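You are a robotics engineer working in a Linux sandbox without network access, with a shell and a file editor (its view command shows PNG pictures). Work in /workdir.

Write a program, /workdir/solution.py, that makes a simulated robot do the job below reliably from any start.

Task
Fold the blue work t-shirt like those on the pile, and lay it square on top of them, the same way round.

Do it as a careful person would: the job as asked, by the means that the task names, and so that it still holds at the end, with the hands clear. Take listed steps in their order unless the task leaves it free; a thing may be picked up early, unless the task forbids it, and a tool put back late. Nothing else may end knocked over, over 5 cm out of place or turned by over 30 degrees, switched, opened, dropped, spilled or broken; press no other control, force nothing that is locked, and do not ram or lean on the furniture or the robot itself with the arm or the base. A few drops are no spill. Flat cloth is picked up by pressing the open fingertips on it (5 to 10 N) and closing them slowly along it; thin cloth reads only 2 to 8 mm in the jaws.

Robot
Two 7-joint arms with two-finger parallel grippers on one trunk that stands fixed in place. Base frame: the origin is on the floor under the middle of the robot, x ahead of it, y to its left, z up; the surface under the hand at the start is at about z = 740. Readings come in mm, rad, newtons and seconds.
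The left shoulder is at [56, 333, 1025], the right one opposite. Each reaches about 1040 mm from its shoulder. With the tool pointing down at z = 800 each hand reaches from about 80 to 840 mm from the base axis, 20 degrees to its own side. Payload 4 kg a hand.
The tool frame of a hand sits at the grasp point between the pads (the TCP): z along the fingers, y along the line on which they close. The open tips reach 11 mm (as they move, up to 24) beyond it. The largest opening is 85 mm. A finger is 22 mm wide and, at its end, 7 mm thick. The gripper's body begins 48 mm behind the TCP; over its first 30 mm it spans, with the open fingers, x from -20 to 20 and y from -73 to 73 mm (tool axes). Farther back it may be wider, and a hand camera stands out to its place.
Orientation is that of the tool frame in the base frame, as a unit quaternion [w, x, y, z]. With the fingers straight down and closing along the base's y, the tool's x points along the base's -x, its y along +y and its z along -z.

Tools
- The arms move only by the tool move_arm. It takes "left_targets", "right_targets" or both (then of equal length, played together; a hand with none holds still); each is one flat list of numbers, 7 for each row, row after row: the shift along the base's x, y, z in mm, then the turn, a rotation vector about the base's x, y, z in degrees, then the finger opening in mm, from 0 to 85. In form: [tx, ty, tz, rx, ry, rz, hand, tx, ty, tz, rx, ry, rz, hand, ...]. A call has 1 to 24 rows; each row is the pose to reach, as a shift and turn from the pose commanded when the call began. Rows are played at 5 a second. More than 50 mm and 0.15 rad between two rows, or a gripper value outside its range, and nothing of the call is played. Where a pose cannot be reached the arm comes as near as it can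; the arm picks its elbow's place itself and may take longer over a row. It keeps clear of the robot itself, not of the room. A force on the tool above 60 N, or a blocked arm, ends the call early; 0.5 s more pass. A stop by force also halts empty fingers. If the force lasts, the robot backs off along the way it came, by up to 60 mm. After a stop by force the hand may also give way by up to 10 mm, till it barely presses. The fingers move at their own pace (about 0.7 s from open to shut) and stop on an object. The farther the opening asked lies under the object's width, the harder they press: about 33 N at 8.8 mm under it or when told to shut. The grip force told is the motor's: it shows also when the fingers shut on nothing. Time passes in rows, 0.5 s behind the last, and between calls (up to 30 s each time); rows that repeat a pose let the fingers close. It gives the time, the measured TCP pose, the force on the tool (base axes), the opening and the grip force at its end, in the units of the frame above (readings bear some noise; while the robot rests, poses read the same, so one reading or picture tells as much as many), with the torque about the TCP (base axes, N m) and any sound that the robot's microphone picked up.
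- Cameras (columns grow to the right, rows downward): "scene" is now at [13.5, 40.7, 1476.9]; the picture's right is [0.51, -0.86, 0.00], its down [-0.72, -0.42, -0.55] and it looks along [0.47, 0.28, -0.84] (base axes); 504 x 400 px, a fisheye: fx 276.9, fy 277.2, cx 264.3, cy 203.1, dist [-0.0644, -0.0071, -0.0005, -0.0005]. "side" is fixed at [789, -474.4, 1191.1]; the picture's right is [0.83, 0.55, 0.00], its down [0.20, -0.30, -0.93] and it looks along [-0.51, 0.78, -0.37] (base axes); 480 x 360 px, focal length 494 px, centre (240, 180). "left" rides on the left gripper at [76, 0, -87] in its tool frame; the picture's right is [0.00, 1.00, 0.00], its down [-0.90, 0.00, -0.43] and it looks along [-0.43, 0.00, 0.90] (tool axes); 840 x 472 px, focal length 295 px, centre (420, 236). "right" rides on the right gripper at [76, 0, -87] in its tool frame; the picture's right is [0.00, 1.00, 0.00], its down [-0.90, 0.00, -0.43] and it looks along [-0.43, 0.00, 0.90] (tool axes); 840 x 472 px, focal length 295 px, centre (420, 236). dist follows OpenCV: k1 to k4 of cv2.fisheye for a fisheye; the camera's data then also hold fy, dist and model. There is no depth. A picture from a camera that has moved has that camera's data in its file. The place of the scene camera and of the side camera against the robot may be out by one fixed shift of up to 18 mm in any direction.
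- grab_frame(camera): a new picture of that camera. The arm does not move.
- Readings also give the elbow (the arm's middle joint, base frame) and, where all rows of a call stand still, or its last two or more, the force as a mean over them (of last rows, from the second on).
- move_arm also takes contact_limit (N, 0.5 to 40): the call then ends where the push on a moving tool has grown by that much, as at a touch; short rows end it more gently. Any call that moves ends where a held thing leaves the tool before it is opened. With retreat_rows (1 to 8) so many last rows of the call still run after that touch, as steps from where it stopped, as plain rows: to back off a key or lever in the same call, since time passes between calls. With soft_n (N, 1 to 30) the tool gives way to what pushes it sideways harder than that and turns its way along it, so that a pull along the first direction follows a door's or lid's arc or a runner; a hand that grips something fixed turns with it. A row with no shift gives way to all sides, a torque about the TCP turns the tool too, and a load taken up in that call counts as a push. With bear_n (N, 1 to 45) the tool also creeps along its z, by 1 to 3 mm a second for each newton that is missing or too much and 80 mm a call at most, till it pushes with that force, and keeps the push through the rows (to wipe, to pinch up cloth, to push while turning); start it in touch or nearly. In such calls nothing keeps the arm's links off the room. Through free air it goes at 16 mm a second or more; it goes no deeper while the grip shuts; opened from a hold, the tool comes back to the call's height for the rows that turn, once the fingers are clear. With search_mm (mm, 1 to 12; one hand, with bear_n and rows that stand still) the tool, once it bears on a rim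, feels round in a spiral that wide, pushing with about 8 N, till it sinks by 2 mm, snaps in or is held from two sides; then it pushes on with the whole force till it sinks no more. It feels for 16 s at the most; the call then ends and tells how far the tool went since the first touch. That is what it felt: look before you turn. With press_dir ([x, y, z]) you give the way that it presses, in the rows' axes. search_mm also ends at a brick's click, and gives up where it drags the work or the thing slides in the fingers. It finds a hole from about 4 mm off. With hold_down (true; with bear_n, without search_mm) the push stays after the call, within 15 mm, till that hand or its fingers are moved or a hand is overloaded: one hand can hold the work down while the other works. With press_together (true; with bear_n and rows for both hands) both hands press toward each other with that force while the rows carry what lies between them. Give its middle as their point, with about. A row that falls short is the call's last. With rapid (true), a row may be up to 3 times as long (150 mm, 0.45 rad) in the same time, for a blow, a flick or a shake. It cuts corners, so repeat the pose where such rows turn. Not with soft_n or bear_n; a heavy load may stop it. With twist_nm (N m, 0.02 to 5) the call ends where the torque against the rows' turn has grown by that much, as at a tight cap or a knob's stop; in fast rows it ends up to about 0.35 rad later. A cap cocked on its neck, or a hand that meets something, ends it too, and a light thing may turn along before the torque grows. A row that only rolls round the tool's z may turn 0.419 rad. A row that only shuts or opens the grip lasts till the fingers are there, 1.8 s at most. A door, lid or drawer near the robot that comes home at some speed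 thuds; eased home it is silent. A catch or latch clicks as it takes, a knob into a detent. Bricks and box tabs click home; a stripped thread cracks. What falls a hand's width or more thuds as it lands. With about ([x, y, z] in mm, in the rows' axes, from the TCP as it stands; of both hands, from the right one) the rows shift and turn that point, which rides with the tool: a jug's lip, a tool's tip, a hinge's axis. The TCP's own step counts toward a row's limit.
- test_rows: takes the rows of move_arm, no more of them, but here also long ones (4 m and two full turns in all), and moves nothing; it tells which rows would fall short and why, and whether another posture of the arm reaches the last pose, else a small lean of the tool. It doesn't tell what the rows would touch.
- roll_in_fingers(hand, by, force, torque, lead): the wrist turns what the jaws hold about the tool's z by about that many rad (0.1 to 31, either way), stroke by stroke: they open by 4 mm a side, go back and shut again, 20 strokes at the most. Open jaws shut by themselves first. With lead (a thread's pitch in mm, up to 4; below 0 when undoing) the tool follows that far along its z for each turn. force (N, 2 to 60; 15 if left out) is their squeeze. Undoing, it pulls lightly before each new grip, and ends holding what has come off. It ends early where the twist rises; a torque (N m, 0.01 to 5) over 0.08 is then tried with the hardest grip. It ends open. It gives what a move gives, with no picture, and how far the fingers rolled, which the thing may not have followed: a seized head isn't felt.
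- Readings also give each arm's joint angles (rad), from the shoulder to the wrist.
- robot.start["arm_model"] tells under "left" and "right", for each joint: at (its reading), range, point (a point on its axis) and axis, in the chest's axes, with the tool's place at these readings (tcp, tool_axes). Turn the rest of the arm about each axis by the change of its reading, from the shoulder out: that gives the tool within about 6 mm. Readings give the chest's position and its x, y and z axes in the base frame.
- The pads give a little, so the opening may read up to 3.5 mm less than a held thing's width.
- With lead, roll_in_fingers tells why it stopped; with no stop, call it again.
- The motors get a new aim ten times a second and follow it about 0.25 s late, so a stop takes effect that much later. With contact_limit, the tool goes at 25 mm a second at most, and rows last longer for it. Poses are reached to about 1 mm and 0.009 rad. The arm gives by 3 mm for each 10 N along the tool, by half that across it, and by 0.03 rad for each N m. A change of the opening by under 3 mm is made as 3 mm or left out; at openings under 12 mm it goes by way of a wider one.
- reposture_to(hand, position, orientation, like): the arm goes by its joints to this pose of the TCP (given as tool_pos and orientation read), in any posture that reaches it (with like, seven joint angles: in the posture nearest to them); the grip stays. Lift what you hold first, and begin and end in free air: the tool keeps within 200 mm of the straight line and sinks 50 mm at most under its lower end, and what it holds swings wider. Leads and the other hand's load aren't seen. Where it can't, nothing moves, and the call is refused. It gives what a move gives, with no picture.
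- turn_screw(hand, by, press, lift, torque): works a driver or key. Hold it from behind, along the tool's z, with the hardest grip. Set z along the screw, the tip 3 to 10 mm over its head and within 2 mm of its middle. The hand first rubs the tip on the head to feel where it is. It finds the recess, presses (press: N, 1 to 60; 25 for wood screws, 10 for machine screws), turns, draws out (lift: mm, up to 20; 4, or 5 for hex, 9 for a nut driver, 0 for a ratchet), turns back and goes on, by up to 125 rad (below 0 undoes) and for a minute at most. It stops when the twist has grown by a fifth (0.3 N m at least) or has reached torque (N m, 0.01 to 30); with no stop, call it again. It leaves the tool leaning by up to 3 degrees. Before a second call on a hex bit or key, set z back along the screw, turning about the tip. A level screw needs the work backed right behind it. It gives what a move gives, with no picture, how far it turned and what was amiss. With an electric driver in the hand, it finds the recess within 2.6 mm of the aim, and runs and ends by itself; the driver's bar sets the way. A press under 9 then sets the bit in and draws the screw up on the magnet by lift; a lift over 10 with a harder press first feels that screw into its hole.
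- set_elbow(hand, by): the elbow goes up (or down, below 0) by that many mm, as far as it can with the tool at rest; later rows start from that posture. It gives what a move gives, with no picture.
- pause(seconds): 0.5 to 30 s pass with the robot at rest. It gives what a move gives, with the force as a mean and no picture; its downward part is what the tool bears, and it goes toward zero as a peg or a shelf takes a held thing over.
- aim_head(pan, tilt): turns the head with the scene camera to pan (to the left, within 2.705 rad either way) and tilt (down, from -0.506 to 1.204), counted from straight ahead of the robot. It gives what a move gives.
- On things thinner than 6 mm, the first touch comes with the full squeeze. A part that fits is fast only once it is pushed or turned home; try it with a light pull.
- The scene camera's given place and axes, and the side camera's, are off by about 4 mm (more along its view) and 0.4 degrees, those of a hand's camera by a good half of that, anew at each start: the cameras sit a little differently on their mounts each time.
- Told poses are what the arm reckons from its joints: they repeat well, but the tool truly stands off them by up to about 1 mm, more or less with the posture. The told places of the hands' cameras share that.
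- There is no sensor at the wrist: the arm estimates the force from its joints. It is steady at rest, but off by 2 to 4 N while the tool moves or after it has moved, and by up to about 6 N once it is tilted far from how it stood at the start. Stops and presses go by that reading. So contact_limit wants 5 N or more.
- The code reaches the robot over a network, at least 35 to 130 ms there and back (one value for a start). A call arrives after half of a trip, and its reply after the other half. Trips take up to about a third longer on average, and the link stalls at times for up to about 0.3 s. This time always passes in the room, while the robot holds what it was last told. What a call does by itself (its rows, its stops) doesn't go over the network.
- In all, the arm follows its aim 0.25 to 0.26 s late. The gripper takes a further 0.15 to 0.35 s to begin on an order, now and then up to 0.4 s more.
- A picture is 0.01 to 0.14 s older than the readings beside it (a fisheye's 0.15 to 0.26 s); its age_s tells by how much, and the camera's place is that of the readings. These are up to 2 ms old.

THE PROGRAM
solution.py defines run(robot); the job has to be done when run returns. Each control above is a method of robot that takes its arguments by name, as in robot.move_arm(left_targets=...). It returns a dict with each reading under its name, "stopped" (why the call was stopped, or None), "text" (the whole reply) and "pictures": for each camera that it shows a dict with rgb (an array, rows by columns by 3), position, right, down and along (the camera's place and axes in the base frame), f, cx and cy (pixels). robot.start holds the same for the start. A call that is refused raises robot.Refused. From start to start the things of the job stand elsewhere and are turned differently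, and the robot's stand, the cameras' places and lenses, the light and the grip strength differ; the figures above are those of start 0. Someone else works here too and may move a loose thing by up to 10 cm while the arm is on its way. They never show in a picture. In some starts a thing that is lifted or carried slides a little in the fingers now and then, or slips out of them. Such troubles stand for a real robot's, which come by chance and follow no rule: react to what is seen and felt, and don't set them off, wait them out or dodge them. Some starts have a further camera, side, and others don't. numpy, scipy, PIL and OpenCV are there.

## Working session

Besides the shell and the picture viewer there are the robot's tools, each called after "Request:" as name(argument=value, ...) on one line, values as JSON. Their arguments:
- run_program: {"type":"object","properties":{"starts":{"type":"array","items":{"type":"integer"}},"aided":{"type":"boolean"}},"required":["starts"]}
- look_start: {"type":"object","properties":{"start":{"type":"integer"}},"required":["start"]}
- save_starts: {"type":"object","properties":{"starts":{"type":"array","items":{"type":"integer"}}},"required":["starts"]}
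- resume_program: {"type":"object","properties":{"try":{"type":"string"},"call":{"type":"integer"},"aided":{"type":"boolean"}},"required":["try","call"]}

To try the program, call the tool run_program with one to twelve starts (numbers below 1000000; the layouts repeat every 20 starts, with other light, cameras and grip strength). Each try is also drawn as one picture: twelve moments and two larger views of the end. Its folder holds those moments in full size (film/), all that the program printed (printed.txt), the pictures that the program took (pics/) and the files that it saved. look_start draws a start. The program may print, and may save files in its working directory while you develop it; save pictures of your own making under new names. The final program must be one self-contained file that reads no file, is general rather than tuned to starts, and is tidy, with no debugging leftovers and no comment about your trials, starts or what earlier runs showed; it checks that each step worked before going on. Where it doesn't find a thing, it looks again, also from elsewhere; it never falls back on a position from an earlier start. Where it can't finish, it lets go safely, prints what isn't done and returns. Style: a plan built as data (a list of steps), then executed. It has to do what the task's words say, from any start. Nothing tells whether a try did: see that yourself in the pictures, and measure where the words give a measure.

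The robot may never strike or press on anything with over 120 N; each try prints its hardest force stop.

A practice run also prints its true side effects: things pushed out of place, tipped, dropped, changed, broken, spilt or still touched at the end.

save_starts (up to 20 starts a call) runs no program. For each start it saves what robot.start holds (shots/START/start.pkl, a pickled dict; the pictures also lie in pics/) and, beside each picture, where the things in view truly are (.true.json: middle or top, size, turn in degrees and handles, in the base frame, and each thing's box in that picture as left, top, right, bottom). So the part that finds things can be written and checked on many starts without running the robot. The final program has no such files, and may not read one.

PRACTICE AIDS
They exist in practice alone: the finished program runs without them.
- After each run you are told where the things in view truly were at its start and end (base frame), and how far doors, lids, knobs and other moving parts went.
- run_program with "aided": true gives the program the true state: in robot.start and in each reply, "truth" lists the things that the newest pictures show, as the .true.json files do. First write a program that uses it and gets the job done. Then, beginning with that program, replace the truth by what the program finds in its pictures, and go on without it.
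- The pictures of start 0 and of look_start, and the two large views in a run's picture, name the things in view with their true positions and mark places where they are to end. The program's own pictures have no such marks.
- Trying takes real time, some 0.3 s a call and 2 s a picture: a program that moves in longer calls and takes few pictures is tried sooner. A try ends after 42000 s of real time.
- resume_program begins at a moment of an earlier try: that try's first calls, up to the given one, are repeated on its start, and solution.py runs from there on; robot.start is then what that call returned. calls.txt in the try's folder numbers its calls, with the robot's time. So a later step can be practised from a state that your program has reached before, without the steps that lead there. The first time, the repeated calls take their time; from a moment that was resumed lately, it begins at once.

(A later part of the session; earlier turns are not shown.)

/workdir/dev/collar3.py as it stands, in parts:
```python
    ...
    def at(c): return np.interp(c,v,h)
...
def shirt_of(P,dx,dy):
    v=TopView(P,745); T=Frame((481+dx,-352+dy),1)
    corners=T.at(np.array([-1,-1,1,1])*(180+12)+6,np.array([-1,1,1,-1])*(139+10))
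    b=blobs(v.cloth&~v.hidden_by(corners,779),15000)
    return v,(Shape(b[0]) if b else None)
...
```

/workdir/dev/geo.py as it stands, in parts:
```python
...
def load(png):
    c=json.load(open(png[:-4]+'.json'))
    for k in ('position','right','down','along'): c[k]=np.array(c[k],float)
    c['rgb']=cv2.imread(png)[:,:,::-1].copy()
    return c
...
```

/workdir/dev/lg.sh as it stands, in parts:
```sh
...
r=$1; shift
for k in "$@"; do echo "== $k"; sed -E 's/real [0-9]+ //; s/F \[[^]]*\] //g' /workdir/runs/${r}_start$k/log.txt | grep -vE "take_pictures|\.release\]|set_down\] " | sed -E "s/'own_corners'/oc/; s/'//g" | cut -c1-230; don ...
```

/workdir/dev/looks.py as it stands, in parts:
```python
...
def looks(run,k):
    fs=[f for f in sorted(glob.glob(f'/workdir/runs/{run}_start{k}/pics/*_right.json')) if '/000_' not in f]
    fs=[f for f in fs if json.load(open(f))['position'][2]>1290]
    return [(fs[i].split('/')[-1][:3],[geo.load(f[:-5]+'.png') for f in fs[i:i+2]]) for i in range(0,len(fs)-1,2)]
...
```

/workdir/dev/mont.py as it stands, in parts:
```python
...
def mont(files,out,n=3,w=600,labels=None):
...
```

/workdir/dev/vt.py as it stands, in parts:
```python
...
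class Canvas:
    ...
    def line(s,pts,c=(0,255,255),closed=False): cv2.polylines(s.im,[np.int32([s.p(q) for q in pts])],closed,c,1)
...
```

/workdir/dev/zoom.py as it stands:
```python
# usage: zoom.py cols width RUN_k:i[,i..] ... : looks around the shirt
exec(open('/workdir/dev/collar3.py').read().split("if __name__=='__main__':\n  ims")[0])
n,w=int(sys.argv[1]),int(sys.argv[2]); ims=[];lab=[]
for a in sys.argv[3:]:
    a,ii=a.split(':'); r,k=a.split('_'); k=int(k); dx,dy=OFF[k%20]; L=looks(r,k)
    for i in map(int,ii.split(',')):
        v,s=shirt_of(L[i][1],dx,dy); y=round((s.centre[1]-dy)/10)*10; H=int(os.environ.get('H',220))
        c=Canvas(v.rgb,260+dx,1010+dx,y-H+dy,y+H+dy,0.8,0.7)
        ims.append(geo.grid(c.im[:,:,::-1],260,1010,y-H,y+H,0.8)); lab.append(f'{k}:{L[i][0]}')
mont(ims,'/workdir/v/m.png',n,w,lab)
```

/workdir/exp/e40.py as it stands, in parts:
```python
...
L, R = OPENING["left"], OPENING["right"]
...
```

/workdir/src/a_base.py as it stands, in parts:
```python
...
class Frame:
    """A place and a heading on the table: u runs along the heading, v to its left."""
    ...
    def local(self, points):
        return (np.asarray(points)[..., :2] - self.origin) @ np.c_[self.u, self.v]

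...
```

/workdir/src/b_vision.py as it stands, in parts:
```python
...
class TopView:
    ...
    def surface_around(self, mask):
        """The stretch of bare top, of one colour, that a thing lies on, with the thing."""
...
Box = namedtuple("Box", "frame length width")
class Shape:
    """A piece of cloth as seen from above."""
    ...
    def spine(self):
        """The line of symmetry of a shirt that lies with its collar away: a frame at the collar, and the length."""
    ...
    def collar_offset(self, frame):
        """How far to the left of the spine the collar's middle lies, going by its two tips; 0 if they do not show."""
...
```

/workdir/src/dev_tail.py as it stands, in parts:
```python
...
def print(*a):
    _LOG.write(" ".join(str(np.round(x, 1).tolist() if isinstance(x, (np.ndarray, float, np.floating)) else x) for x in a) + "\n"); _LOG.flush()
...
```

View /workdir/v/m.png

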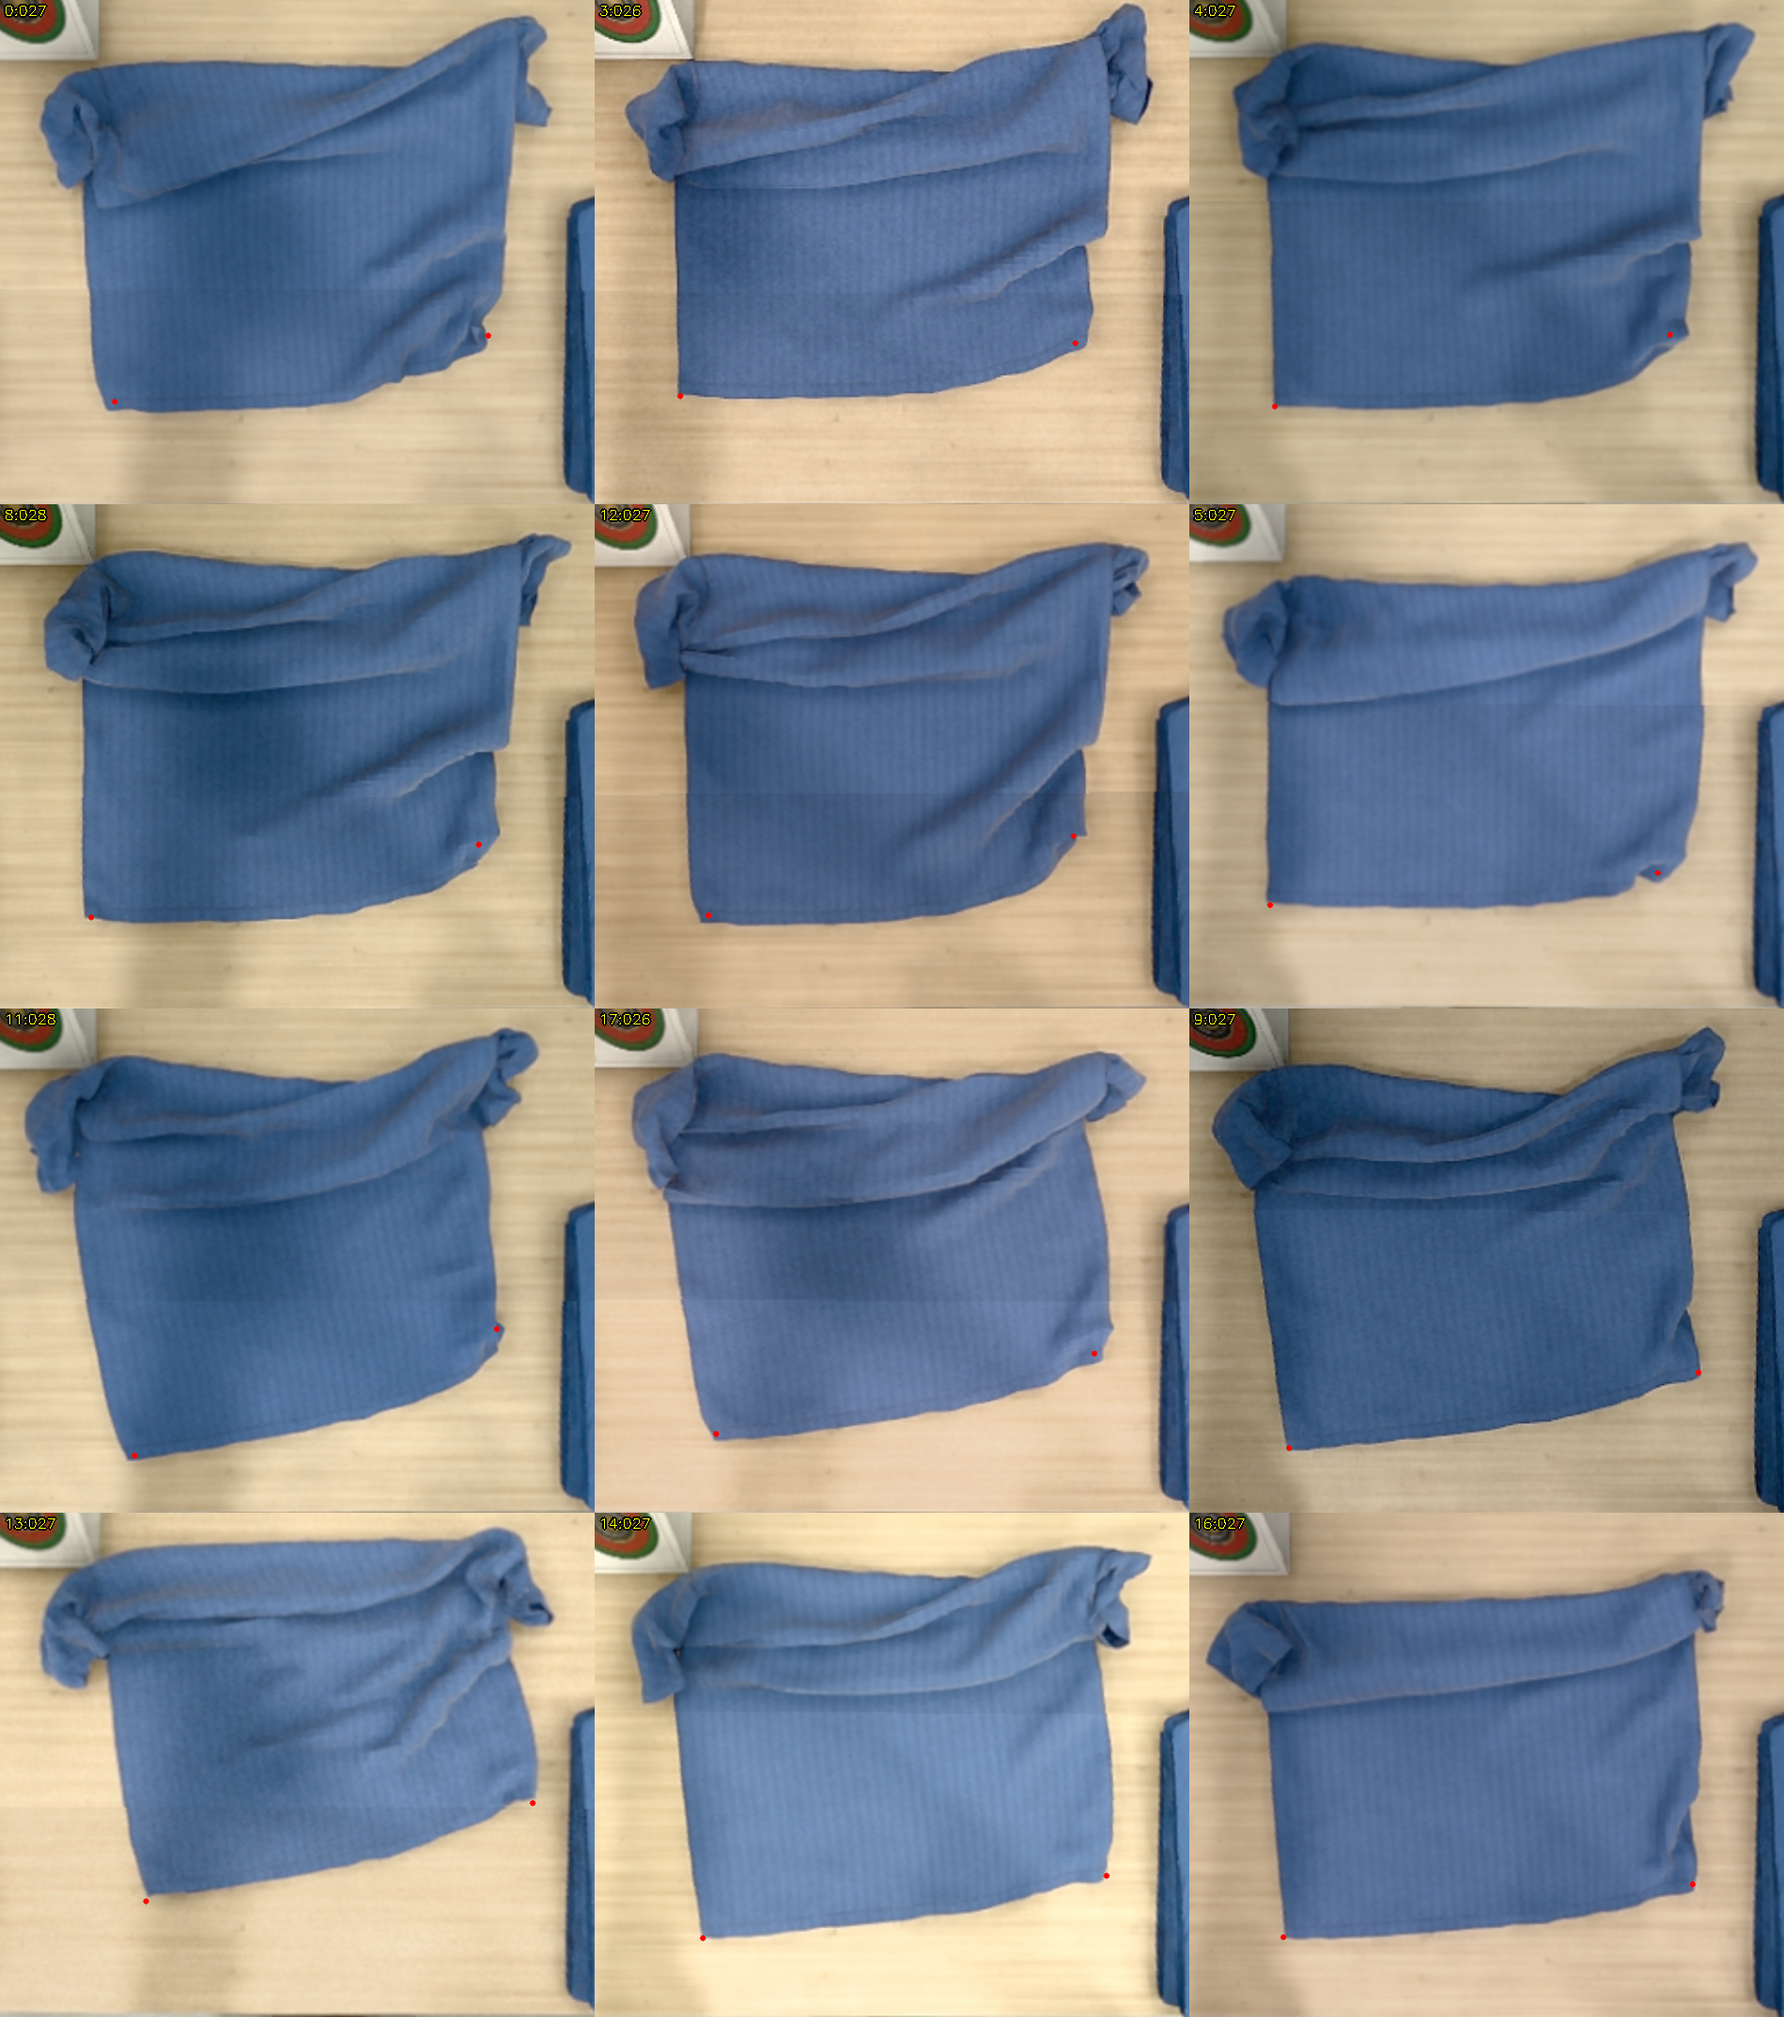

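```bash
cd /workdir && cat dev/collar3.py | head -30; cat > dev/grips.py <<'X'
# usage: grips.py step cols width RUN_k:i ... : the grips and targets that a step picks on look i, beside the next look
exec(open('/workdir/dev/collar3.py').read().split("if __name__=='__main__':\n  ims")[0])
class Stop(Exception): pass
class J(Job):
    def __init__(s,v,shirt,room,dx,dy):
        s.view,s.shirt,s.room=v,shirt,room; s.table=741; s.pile=Box(Frame((481+dx,-351+dy),0.5),357.,275.); s.near,s.far=299+dx,990+dx; s.marks=[]; s.faults=[]
    def pinch(s,grips,*a,**k): s.marks+=[(g.place,(0,0,255)) for g in grips.values()]
    def fold_over(s,t,**k): s.marks+=[(p,(0,255,0)) for p in t.values()]
    def see_shirt(s): raise Stop
step,n,w=sys.argv[1],int(sys.argv[2]),int(sys.argv[3]); ims=[];lab=[]
for a in sys.argv[4:]:
    a,i=a.split(':'); r,k=a.split('_'); k=int(k); i=int(i); dx,dy=OFF[k%20]; L=looks(r,k)
    v0,s0=shirt_of(L[2 if len(L[0][1]) and int(r)<39 else 0][1],dx,dy); room=Shape(v0.surface_around(s0.mask)).depth
    v,s=shirt_of(L[i][1],dx,dy); j=J(v,s,room,dx,dy)
    try: globals()[step](j)
    except (Stop,Trouble): pass
    fr,ln=s.spine(); off=s.collar_offset(fr)
    print(a,'len',round(ln),'angle',round(fr.angle,1),'off',off,[np.round(fr.local(p)).astype(int).tolist() for p,_ in j.marks])
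    for vv in (v,shirt_of(L[i+1][1],dx,dy)[0]):
        c=Canvas(vv.rgb,260+dx,1010+dx,-300+dy,360+dy,1.0,0.7)
        for p,col in j.marks: c.dot(p,col,5)
        for e in (-137,0,137): c.line([fr.at(0,e),fr.at(-ln,e)])
        ims.append(c.im); lab.append(a)
mont(ims,'/workdir/v/m.png',n,w,lab)
X
python3 dev/grips.py fold_sleeves 6 320 035_128:5 035_143:5 035_150:5 035_142:5 035_147:5 035_139:5 033_146:5 033_138:5 033_121:5 033_120:5 033_124:5 033_155:5
```

```text
# usage: collar3.py RUN_k ... : fold edges after fold_sleeves in the frame they were planned in
exec(open('/workdir/dev/looks.py').read().split("if __name__")[0])
def collar(shirt,frame,d=18,cs=(-50,51),ws=(56,72)):
    v=np.arange(-170,171,2.0)
    h=shirt.reach(frame.at(-130,v),frame.u)
    def at(c): return np.interp(c,v,h)
    C,W=np.meshgrid(np.arange(*cs,2.0),np.arange(*ws,2.0))
    sc=sum(np.minimum(2*at(C+s*W)-at(C+s*(W-d))-at(C+s*(W+d)),35)-1000*(at(C+s*(W+d+8))<60) for s in (1,-1))
    i=np.unravel_index(np.argmax(sc),sc.shape)
    c,w=C[i],W[i]
    return c,w,sc[i],[frame.at(-130+at(c+s*w),c+s*w) for s in (1,-1)]
def shirt_of(P,dx,dy):
    v=TopView(P,745); T=Frame((481+dx,-352+dy),1)
    corners=T.at(np.array([-1,-1,1,1])*(180+12)+6,np.array([-1,1,1,-1])*(139+10))
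    b=blobs(v.cloth&~v.hidden_by(corners,779),15000)
    return v,(Shape(b[0]) if b else None)
if __name__=='__main__':
  ims=[];lab=[]
  for a in sys.argv[1:]:
    r,k=a.split('_'); k=int(k); dx,dy=OFF[k%20]; L=looks(r,k)
    for i in range(4,8):
        v,s=shirt_of(L[i][1],dx,dy); f,ln=s.spine()
        if ln>500 and s.area>380*ln: break
    v2,s2=shirt_of(L[i+1][1],dx,dy)
    c,w,sc,tips=collar(s,f); c2,w2,sc2,tips2=collar(s2,f)
    before=[np.round(s.across(f,u,20)) for u in (-160,-220)]
    e=[np.round(s2.across(f,u,20)) for u in (-70,-120,-180,-240)]
    print(a,f'c {c:.0f} (w{w:.0f} s{sc:.0f}) -> {c2:.0f} (w{w2:.0f} s{sc2:.0f}) | before',*before,'| edges',*e,f'| collar off middle {c2-(e[0][0]-e[0][1])/2:.0f}',flush=True)
    cv=Canvas(v2.rgb,520+dx,1010+dx,-300+dy,380+dy,1.0,0.7); cv.line([f.at(0),f.at(-ln)]); cv.mask(s.mask)
    for sd in (1,-1): cv.line([f.at(0,sd*130),f.at(-ln,sd*130)])
035_128 len 660 angle -3.1 off 12.0 [[-181, 225], [-157, -246], [-170, 64], [-154, -6]]
035_143 len 650 angle -4.3 off 12.0 [[-160, 230], [-156, -249], [-149, 60], [-152, -4]]
035_150 len 648 angle -3.5 off 0.0 [[-211, 249], [-144, -256], [-203, 22], [-136, -15]]
035_142 len 660 angle -4.4 off -34.0 [[-138, 238], [-168, -250], [-143, -21], [-151, -74]]
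035_147 len 651 angle -4.4 off 12.0 [[-160, 233], [-161, -252], [-149, 56], [-157, 0]]
035_139 len 650 angle -0.5 off 16.0 [[-183, 213], [-164, -254], [-172, 81], [-163, 8]]
033_146 len 629 angle 0.0 off 10.0 [[-175, 251], [-153, -259], [-164, 35], [-149, 3]]
033_138 len 645 angle -4.9 off 8.0 [[-187, 226], [-162, -264], [-177, 57], [-157, 5]]
033_121 len 599 angle -1.1 off 6.0 [[-167, 251], [-155, -249], [-157, 29], [-149, -13]]
033_120 len 653 angle -3.2 off -10.0 [[-150, 238], [-144, -269], [-145, 18], [-132, -18]]
033_124 len 629 angle -6.6 off -28.0 [[-134, 243], [-162, -248], [-137, -16], [-147, -67]]
033_155 len 521 angle 1.1 off -2.0 [[-160, 254], [-160, -245], [-153, 14], [-151, -30]]
```

View /workdir/v/m.png

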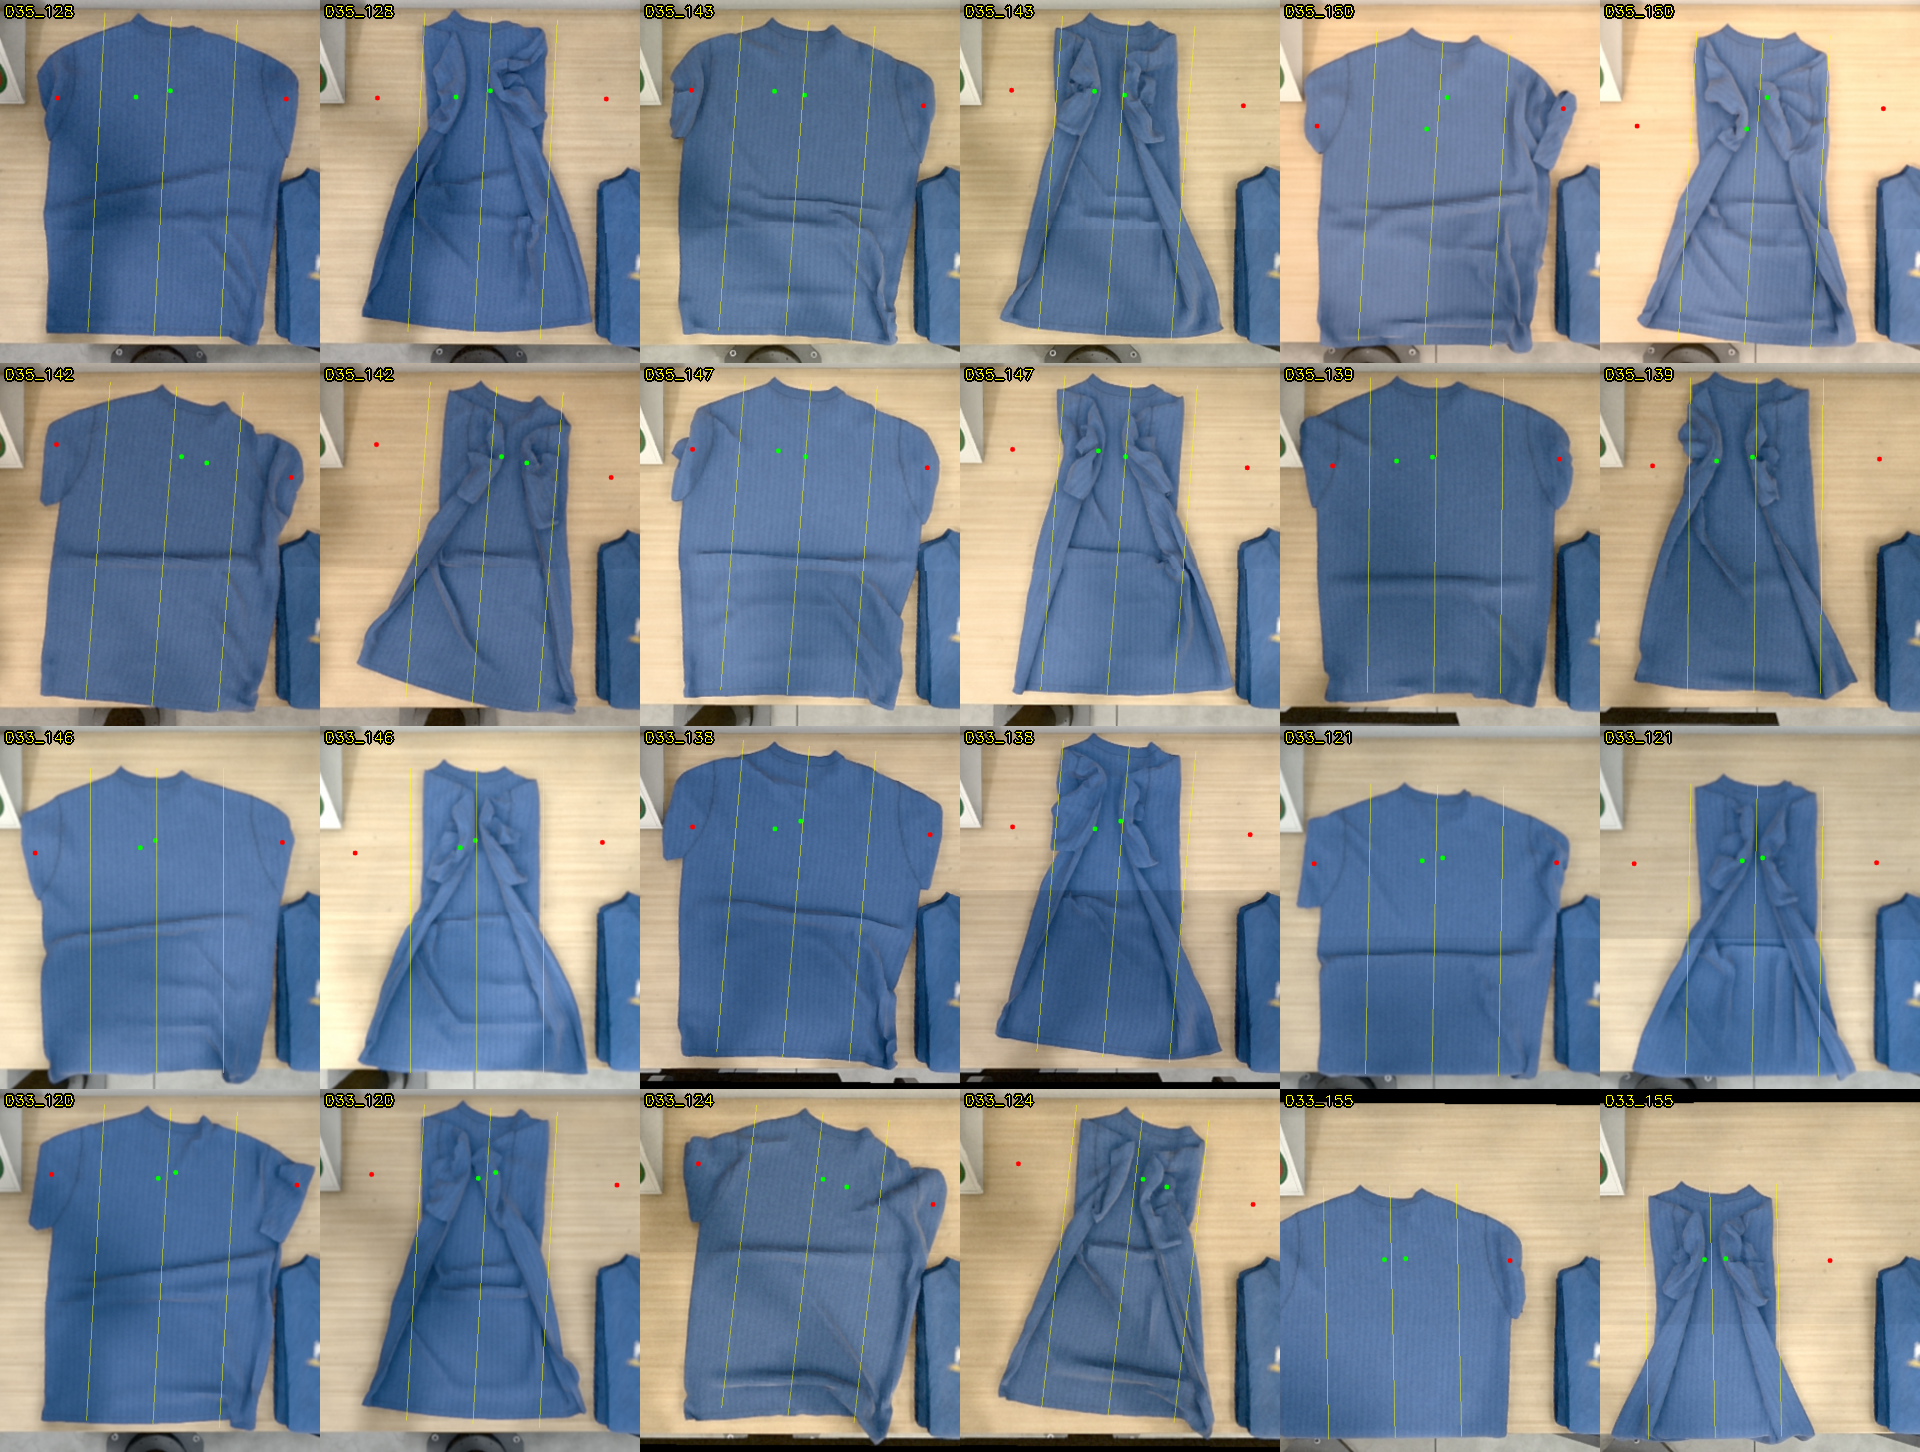

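```bash
cd /workdir && for f in runs/0{29,30,36,37}_*/log.txt; do echo "== $f"; awk '/step: fold it in half/,/step: turn/' $f | grep -E "take_edges|carry|fold_over\]" | grep -v set_down | sed -E 's/real [0-9]+ //; s/F \[[^]]*\] //g; s/lean [0-9]+ //g' | cut -c1-170 | tail -4; done
```

```text
== runs/029_start10/log.txt
== runs/029_start102/log.txt
== runs/029_start104/log.txt
== runs/029_start2/log.txt
== runs/029_start3/log.txt
== runs/029_start7/log.txt
== runs/030_start0/log.txt
== runs/030_start102/log.txt
== runs/030_start104/log.txt
== runs/030_start115/log.txt
== runs/030_start3/log.txt
== runs/030_start7/log.txt
== runs/036_start150/log.txt
== runs/037_start150/log.txt
11 [fold_in_half.take_edges] t 229.2  | l [349, -155, 745] w 4.4 g 40.2 | r [331, -340, 748] w 6.4 g 29.4
15 [carry.carry] t 231.1  | l [243, -148, 750] w 4.0 g 40.1 | r [235, -336, 752] w 6.0 g 28.2
19 [fold_over.fold_over] t 234.3  | l [529, -163, 983] w 4.0 g 40.1 | r [521, -351, 986] w 6.0 g 27.6
23 [fold_over.fold_over] t 237.7  | l [816, -178, 765] w 4.0 g 40.2 | r [808, -366, 768] w 5.6 g 27.5
```

```bash
cd /workdir && H=190 python3 dev/zoom.py 6 320 035_128:7 035_143:7 035_150:8 035_142:7 035_147:7 035_139:7 033_146:8 033_138:7 033_121:8 033_120:7 033_124:7 033_155:8
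```

```text
(no output)
```

View /workdir/v/m.png

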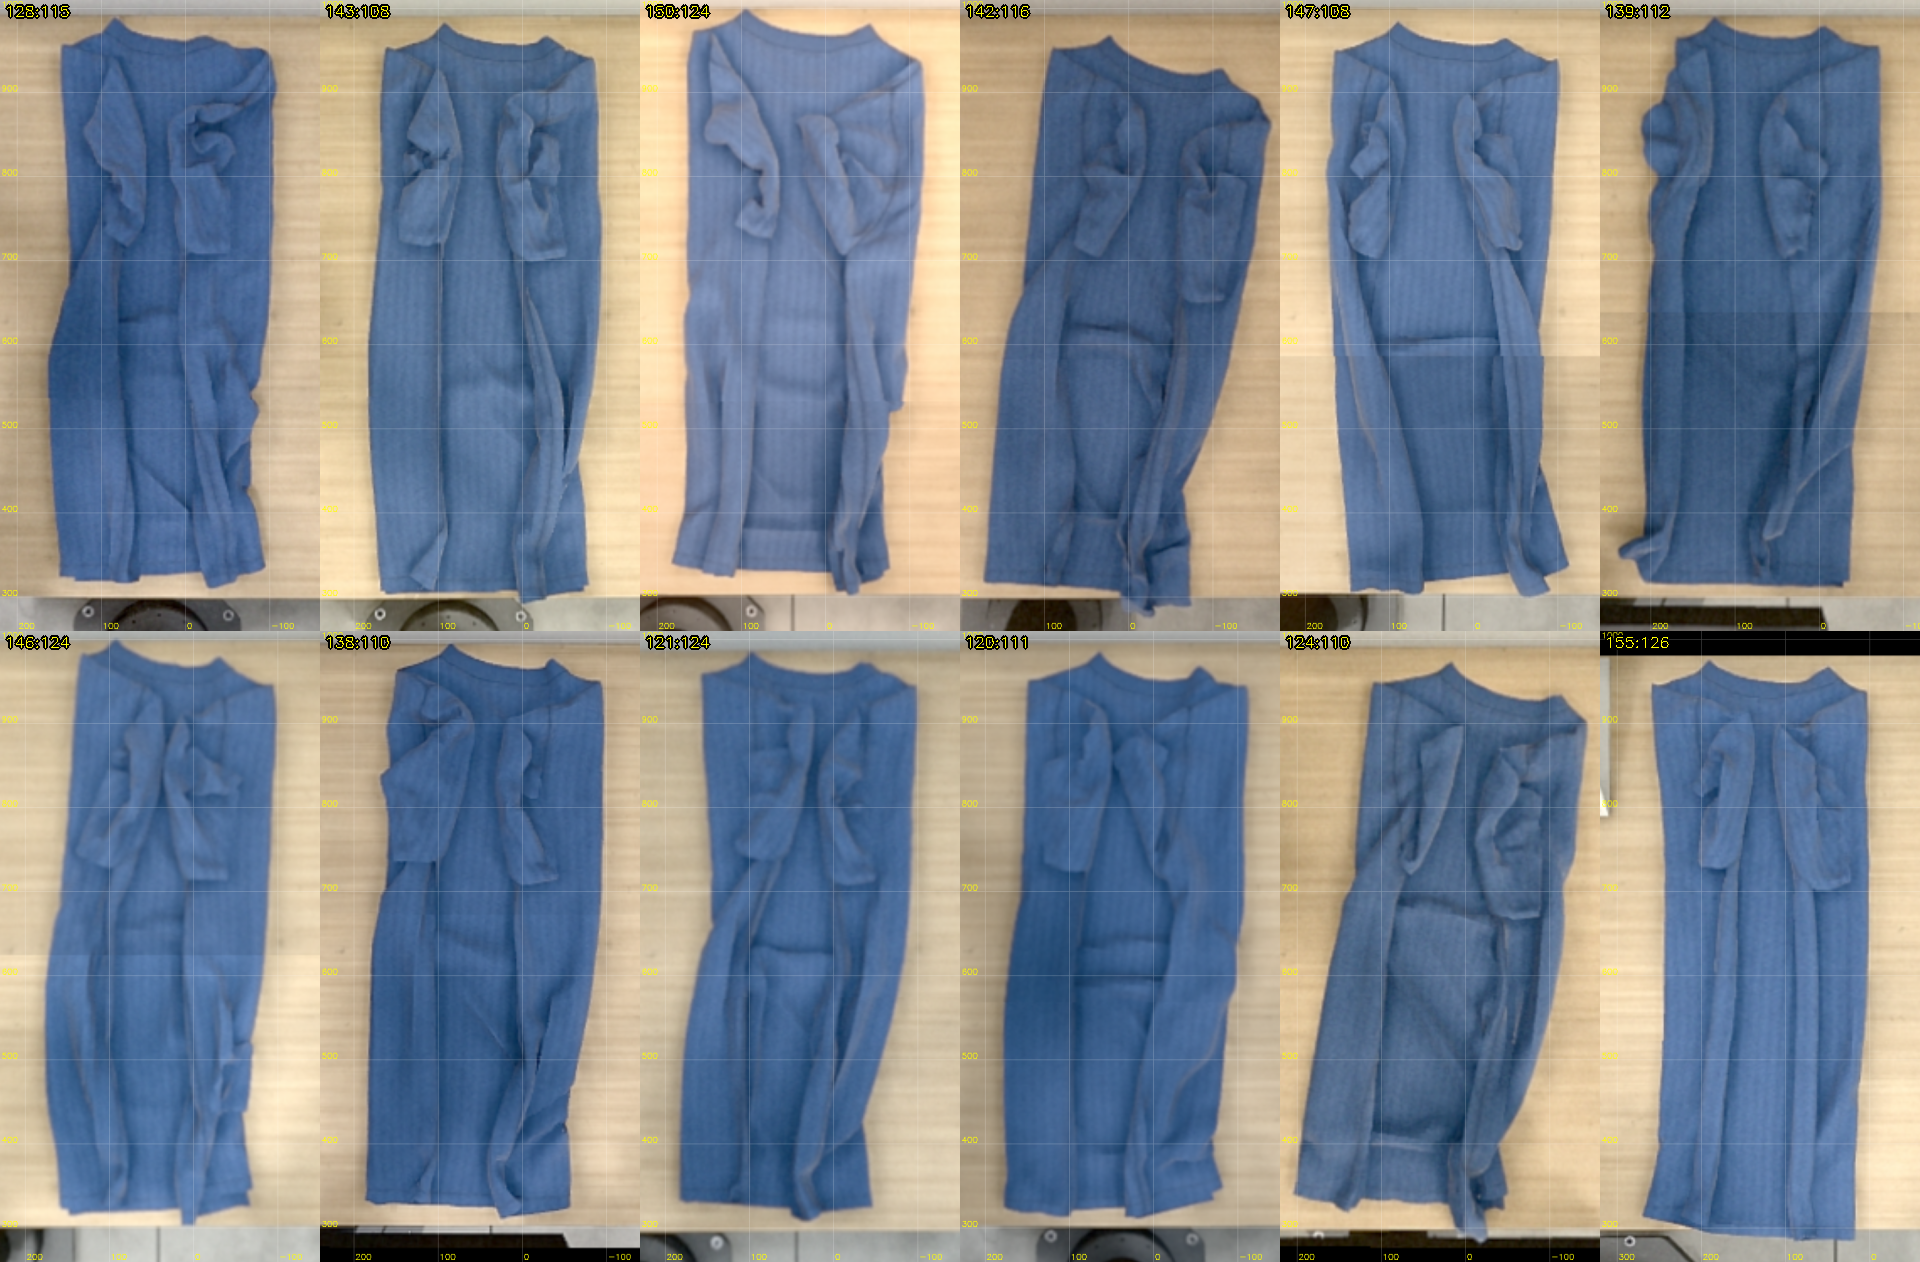

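```bash
cd /workdir && python3 dev/grips.py fold_lower_sides 6 320 035_128:6 035_143:6 035_150:7 035_142:6 035_147:6 035_139:6 033_146:7 033_138:6 033_121:7 033_120:6 033_124:6 033_155:7
```

```text
035_128 len 658 angle -1.2 off 32.0 [[-607, 210], [-594, -194], [-637, 45], [-624, -61]]
035_143 len 662 angle -1.2 off -6.0 [[-617, 196], [-603, -199], [-647, 59], [-633, -56]]
035_150 len 657 angle -3.4 off 16.0 [[-602, 185], [-606, -186], [-632, 70], [-636, -69]]
035_142 len 649 angle -10.6 off 28.0 [[-597, 208], [-582, -188], [-627, 47], [-612, -67]]
035_147 len 662 angle 3.4 off -38.0 [[-607, 196], [-600, -187], [-637, 59], [-630, -68]]
035_139 len 649 angle -5.2 off 22.0 [[-577, 168], [-599, -230], [-607, 84], [-629, -25]]
033_146 len 669 angle -2.7 off 12.0 [[-612, 198], [-611, -204], [-642, 57], [-641, -51]]
033_138 len 658 angle -3.9 off -4.0 [[-612, 193], [-606, -213], [-642, 62], [-636, -42]]
033_121 len 655 angle -5.6 off 28.0 [[-601, 194], [-607, -212], [-631, 61], [-637, -43]]
033_120 len 650 angle -3.1 off -10.0 [[-599, 186], [-600, -205], [-629, 69], [-630, -50]]
033_124 len 630 angle -8.8 off -18.0 [[-582, 189], [-584, -196], [-612, 66], [-614, -59]]
033_155 len 682 angle -2.3 off 8.0 [[-613, 200], [-619, -202], [-643, 55], [-649, -53]]
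```

View /workdir/v/m.png

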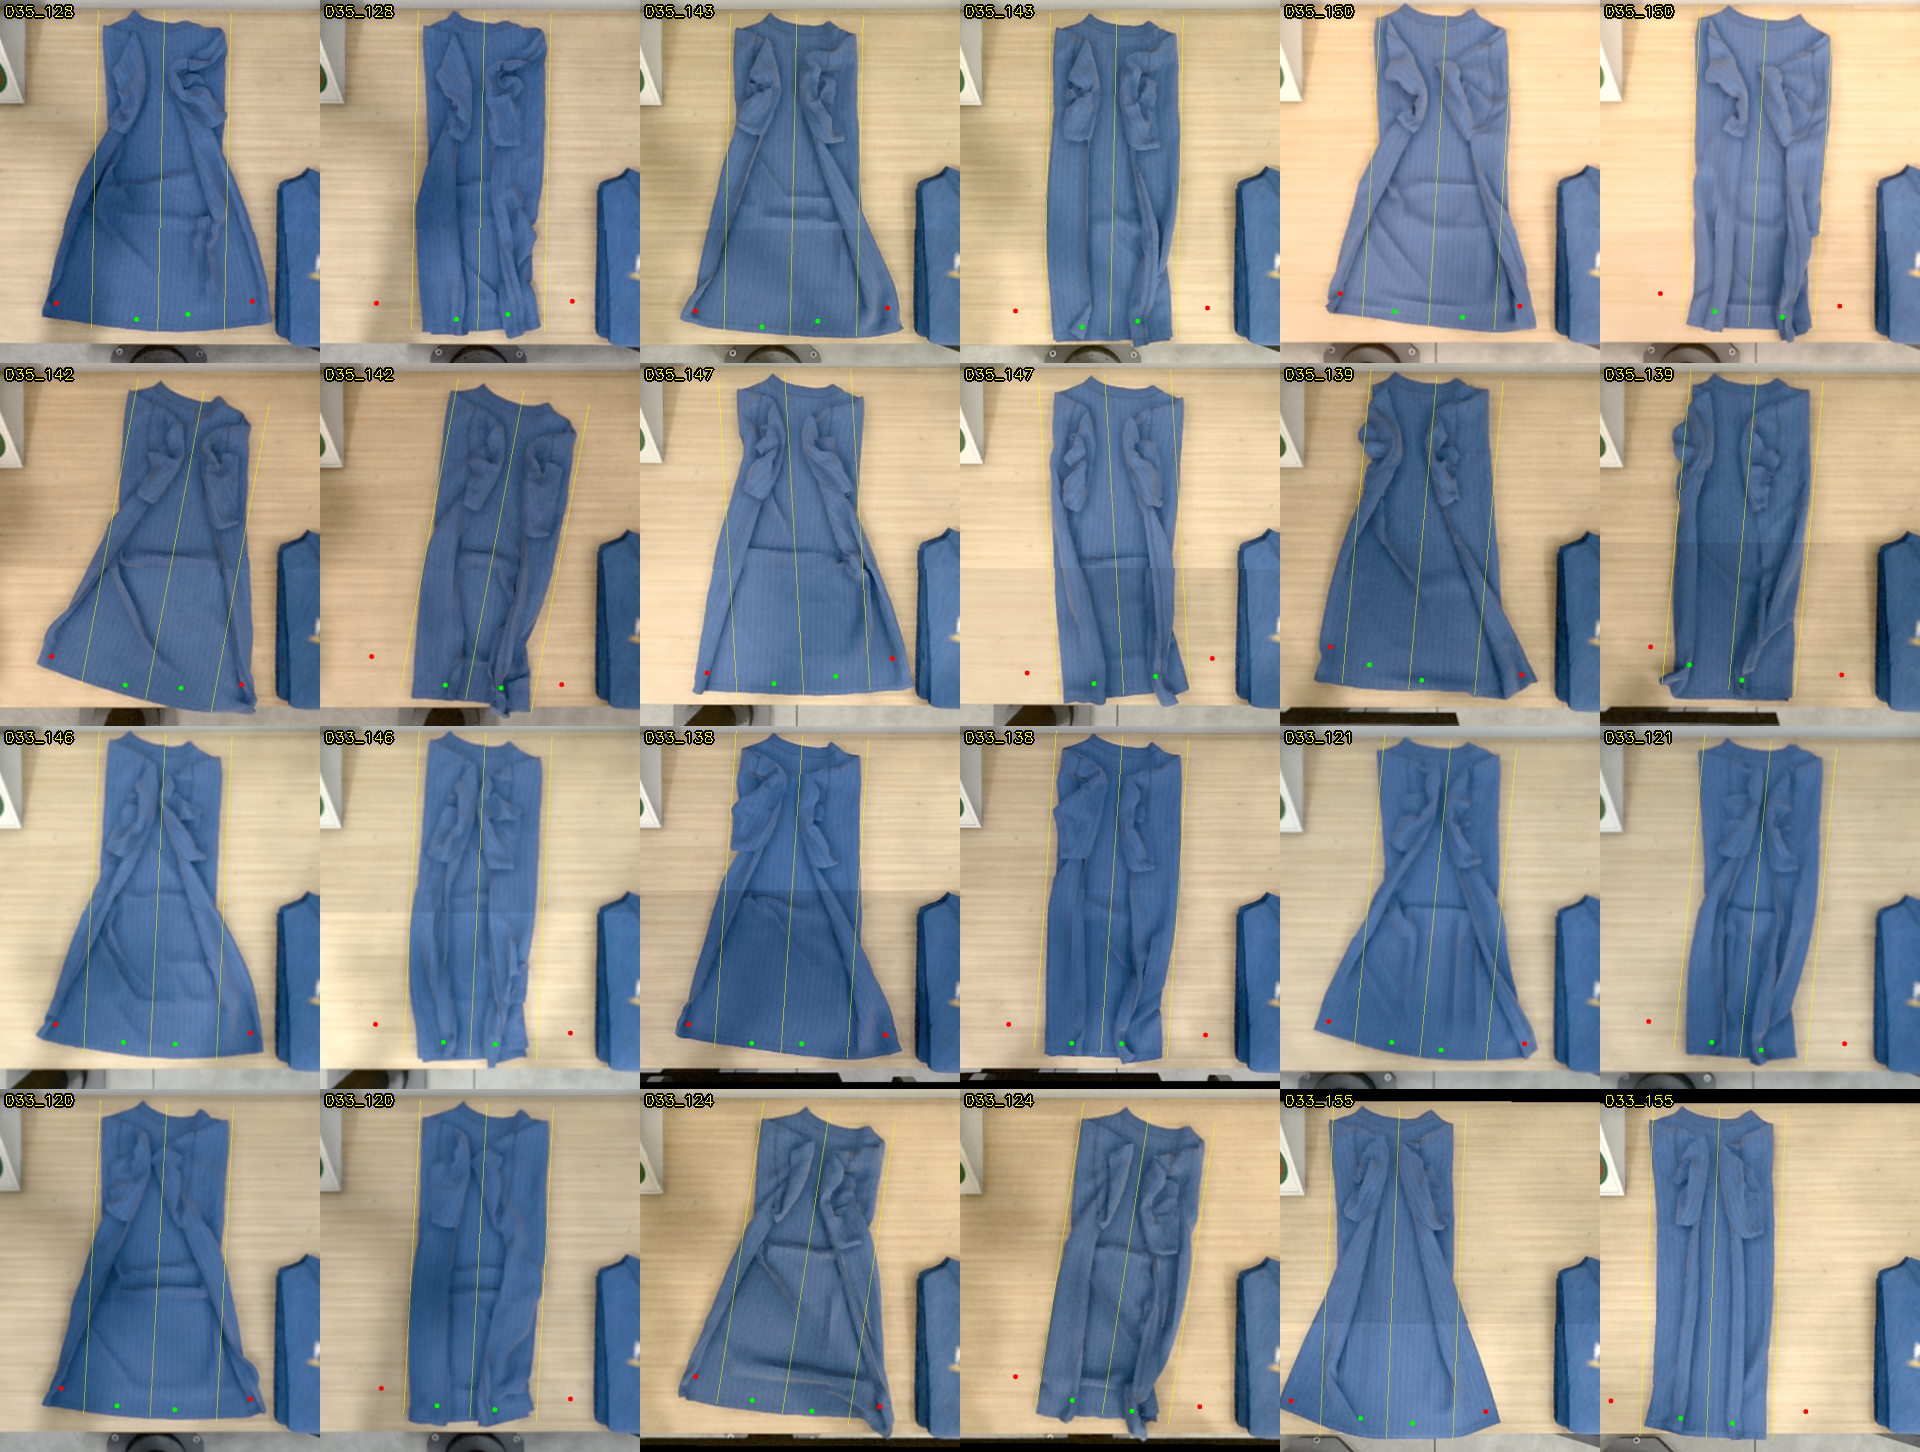

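```bash
cd /workdir && python3 - <<'X'
import json,glob
for k in (0,15,115,95,19,6):
    seen={}
    for f in glob.glob(f'shots/{k}/pics/*.true.json')+glob.glob(f'shots/{k}/*.true.json'):
        d=json.load(open(f)); d=d if isinstance(d,list) else d.get('things',d)
        for t in d:
            if isinstance(t,dict) and any(w in t['name'] for w in ('folded','leaflet','tray')): seen[(t['name'],tuple(round(x) for x in t['centre']))]=1
    print(k,list(seen))
X
python3 dev/looks.py 033 4 480 155:0:8; cat runs/033_start155/printed.txt
```

```text
0 [('folded blue t-shirt', (481, -352, 769)), ('folded blue t-shirt', (498, -347, 749)), ('steel tray', (447, 587, 752))]
15 [('steel tray', (497, 37, 752)), ('folded blue t-shirt', (531, -902, 769)), ('folded blue t-shirt', (548, -897, 749))]
115 [('steel tray', (497, 37, 752))]
95 [('steel tray', (497, 37, 752)), ('folded blue t-shirt', (531, -902, 769)), ('folded blue t-shirt', (548, -897, 749))]
19 [('folded blue t-shirt', (381, -802, 769)), ('folded blue t-shirt', (398, -797, 749)), ('steel tray', (347, 137, 752)), ('brush pot leaflet', (791, 72, 873))]
6 [('folded blue t-shirt', (431, -802, 769)), ('folded blue t-shirt', (448, -797, 749)), ('steel tray', (397, 137, 752))]
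step: find the pile, the shirt and the free table
step: open the shirt by its sleeves
step: lay it out face down
step: fold in the sleeves
step: bring the hem on to the table
step: fold in the lower sides
step: draw the side seams straight
step: tuck in what sticks out
step: fold it in half
step: turn it round on the table
step: bring the pile within reach
step: lay the shirt on the pile
step: check how it lies
step: put the pile back in its place
done
```

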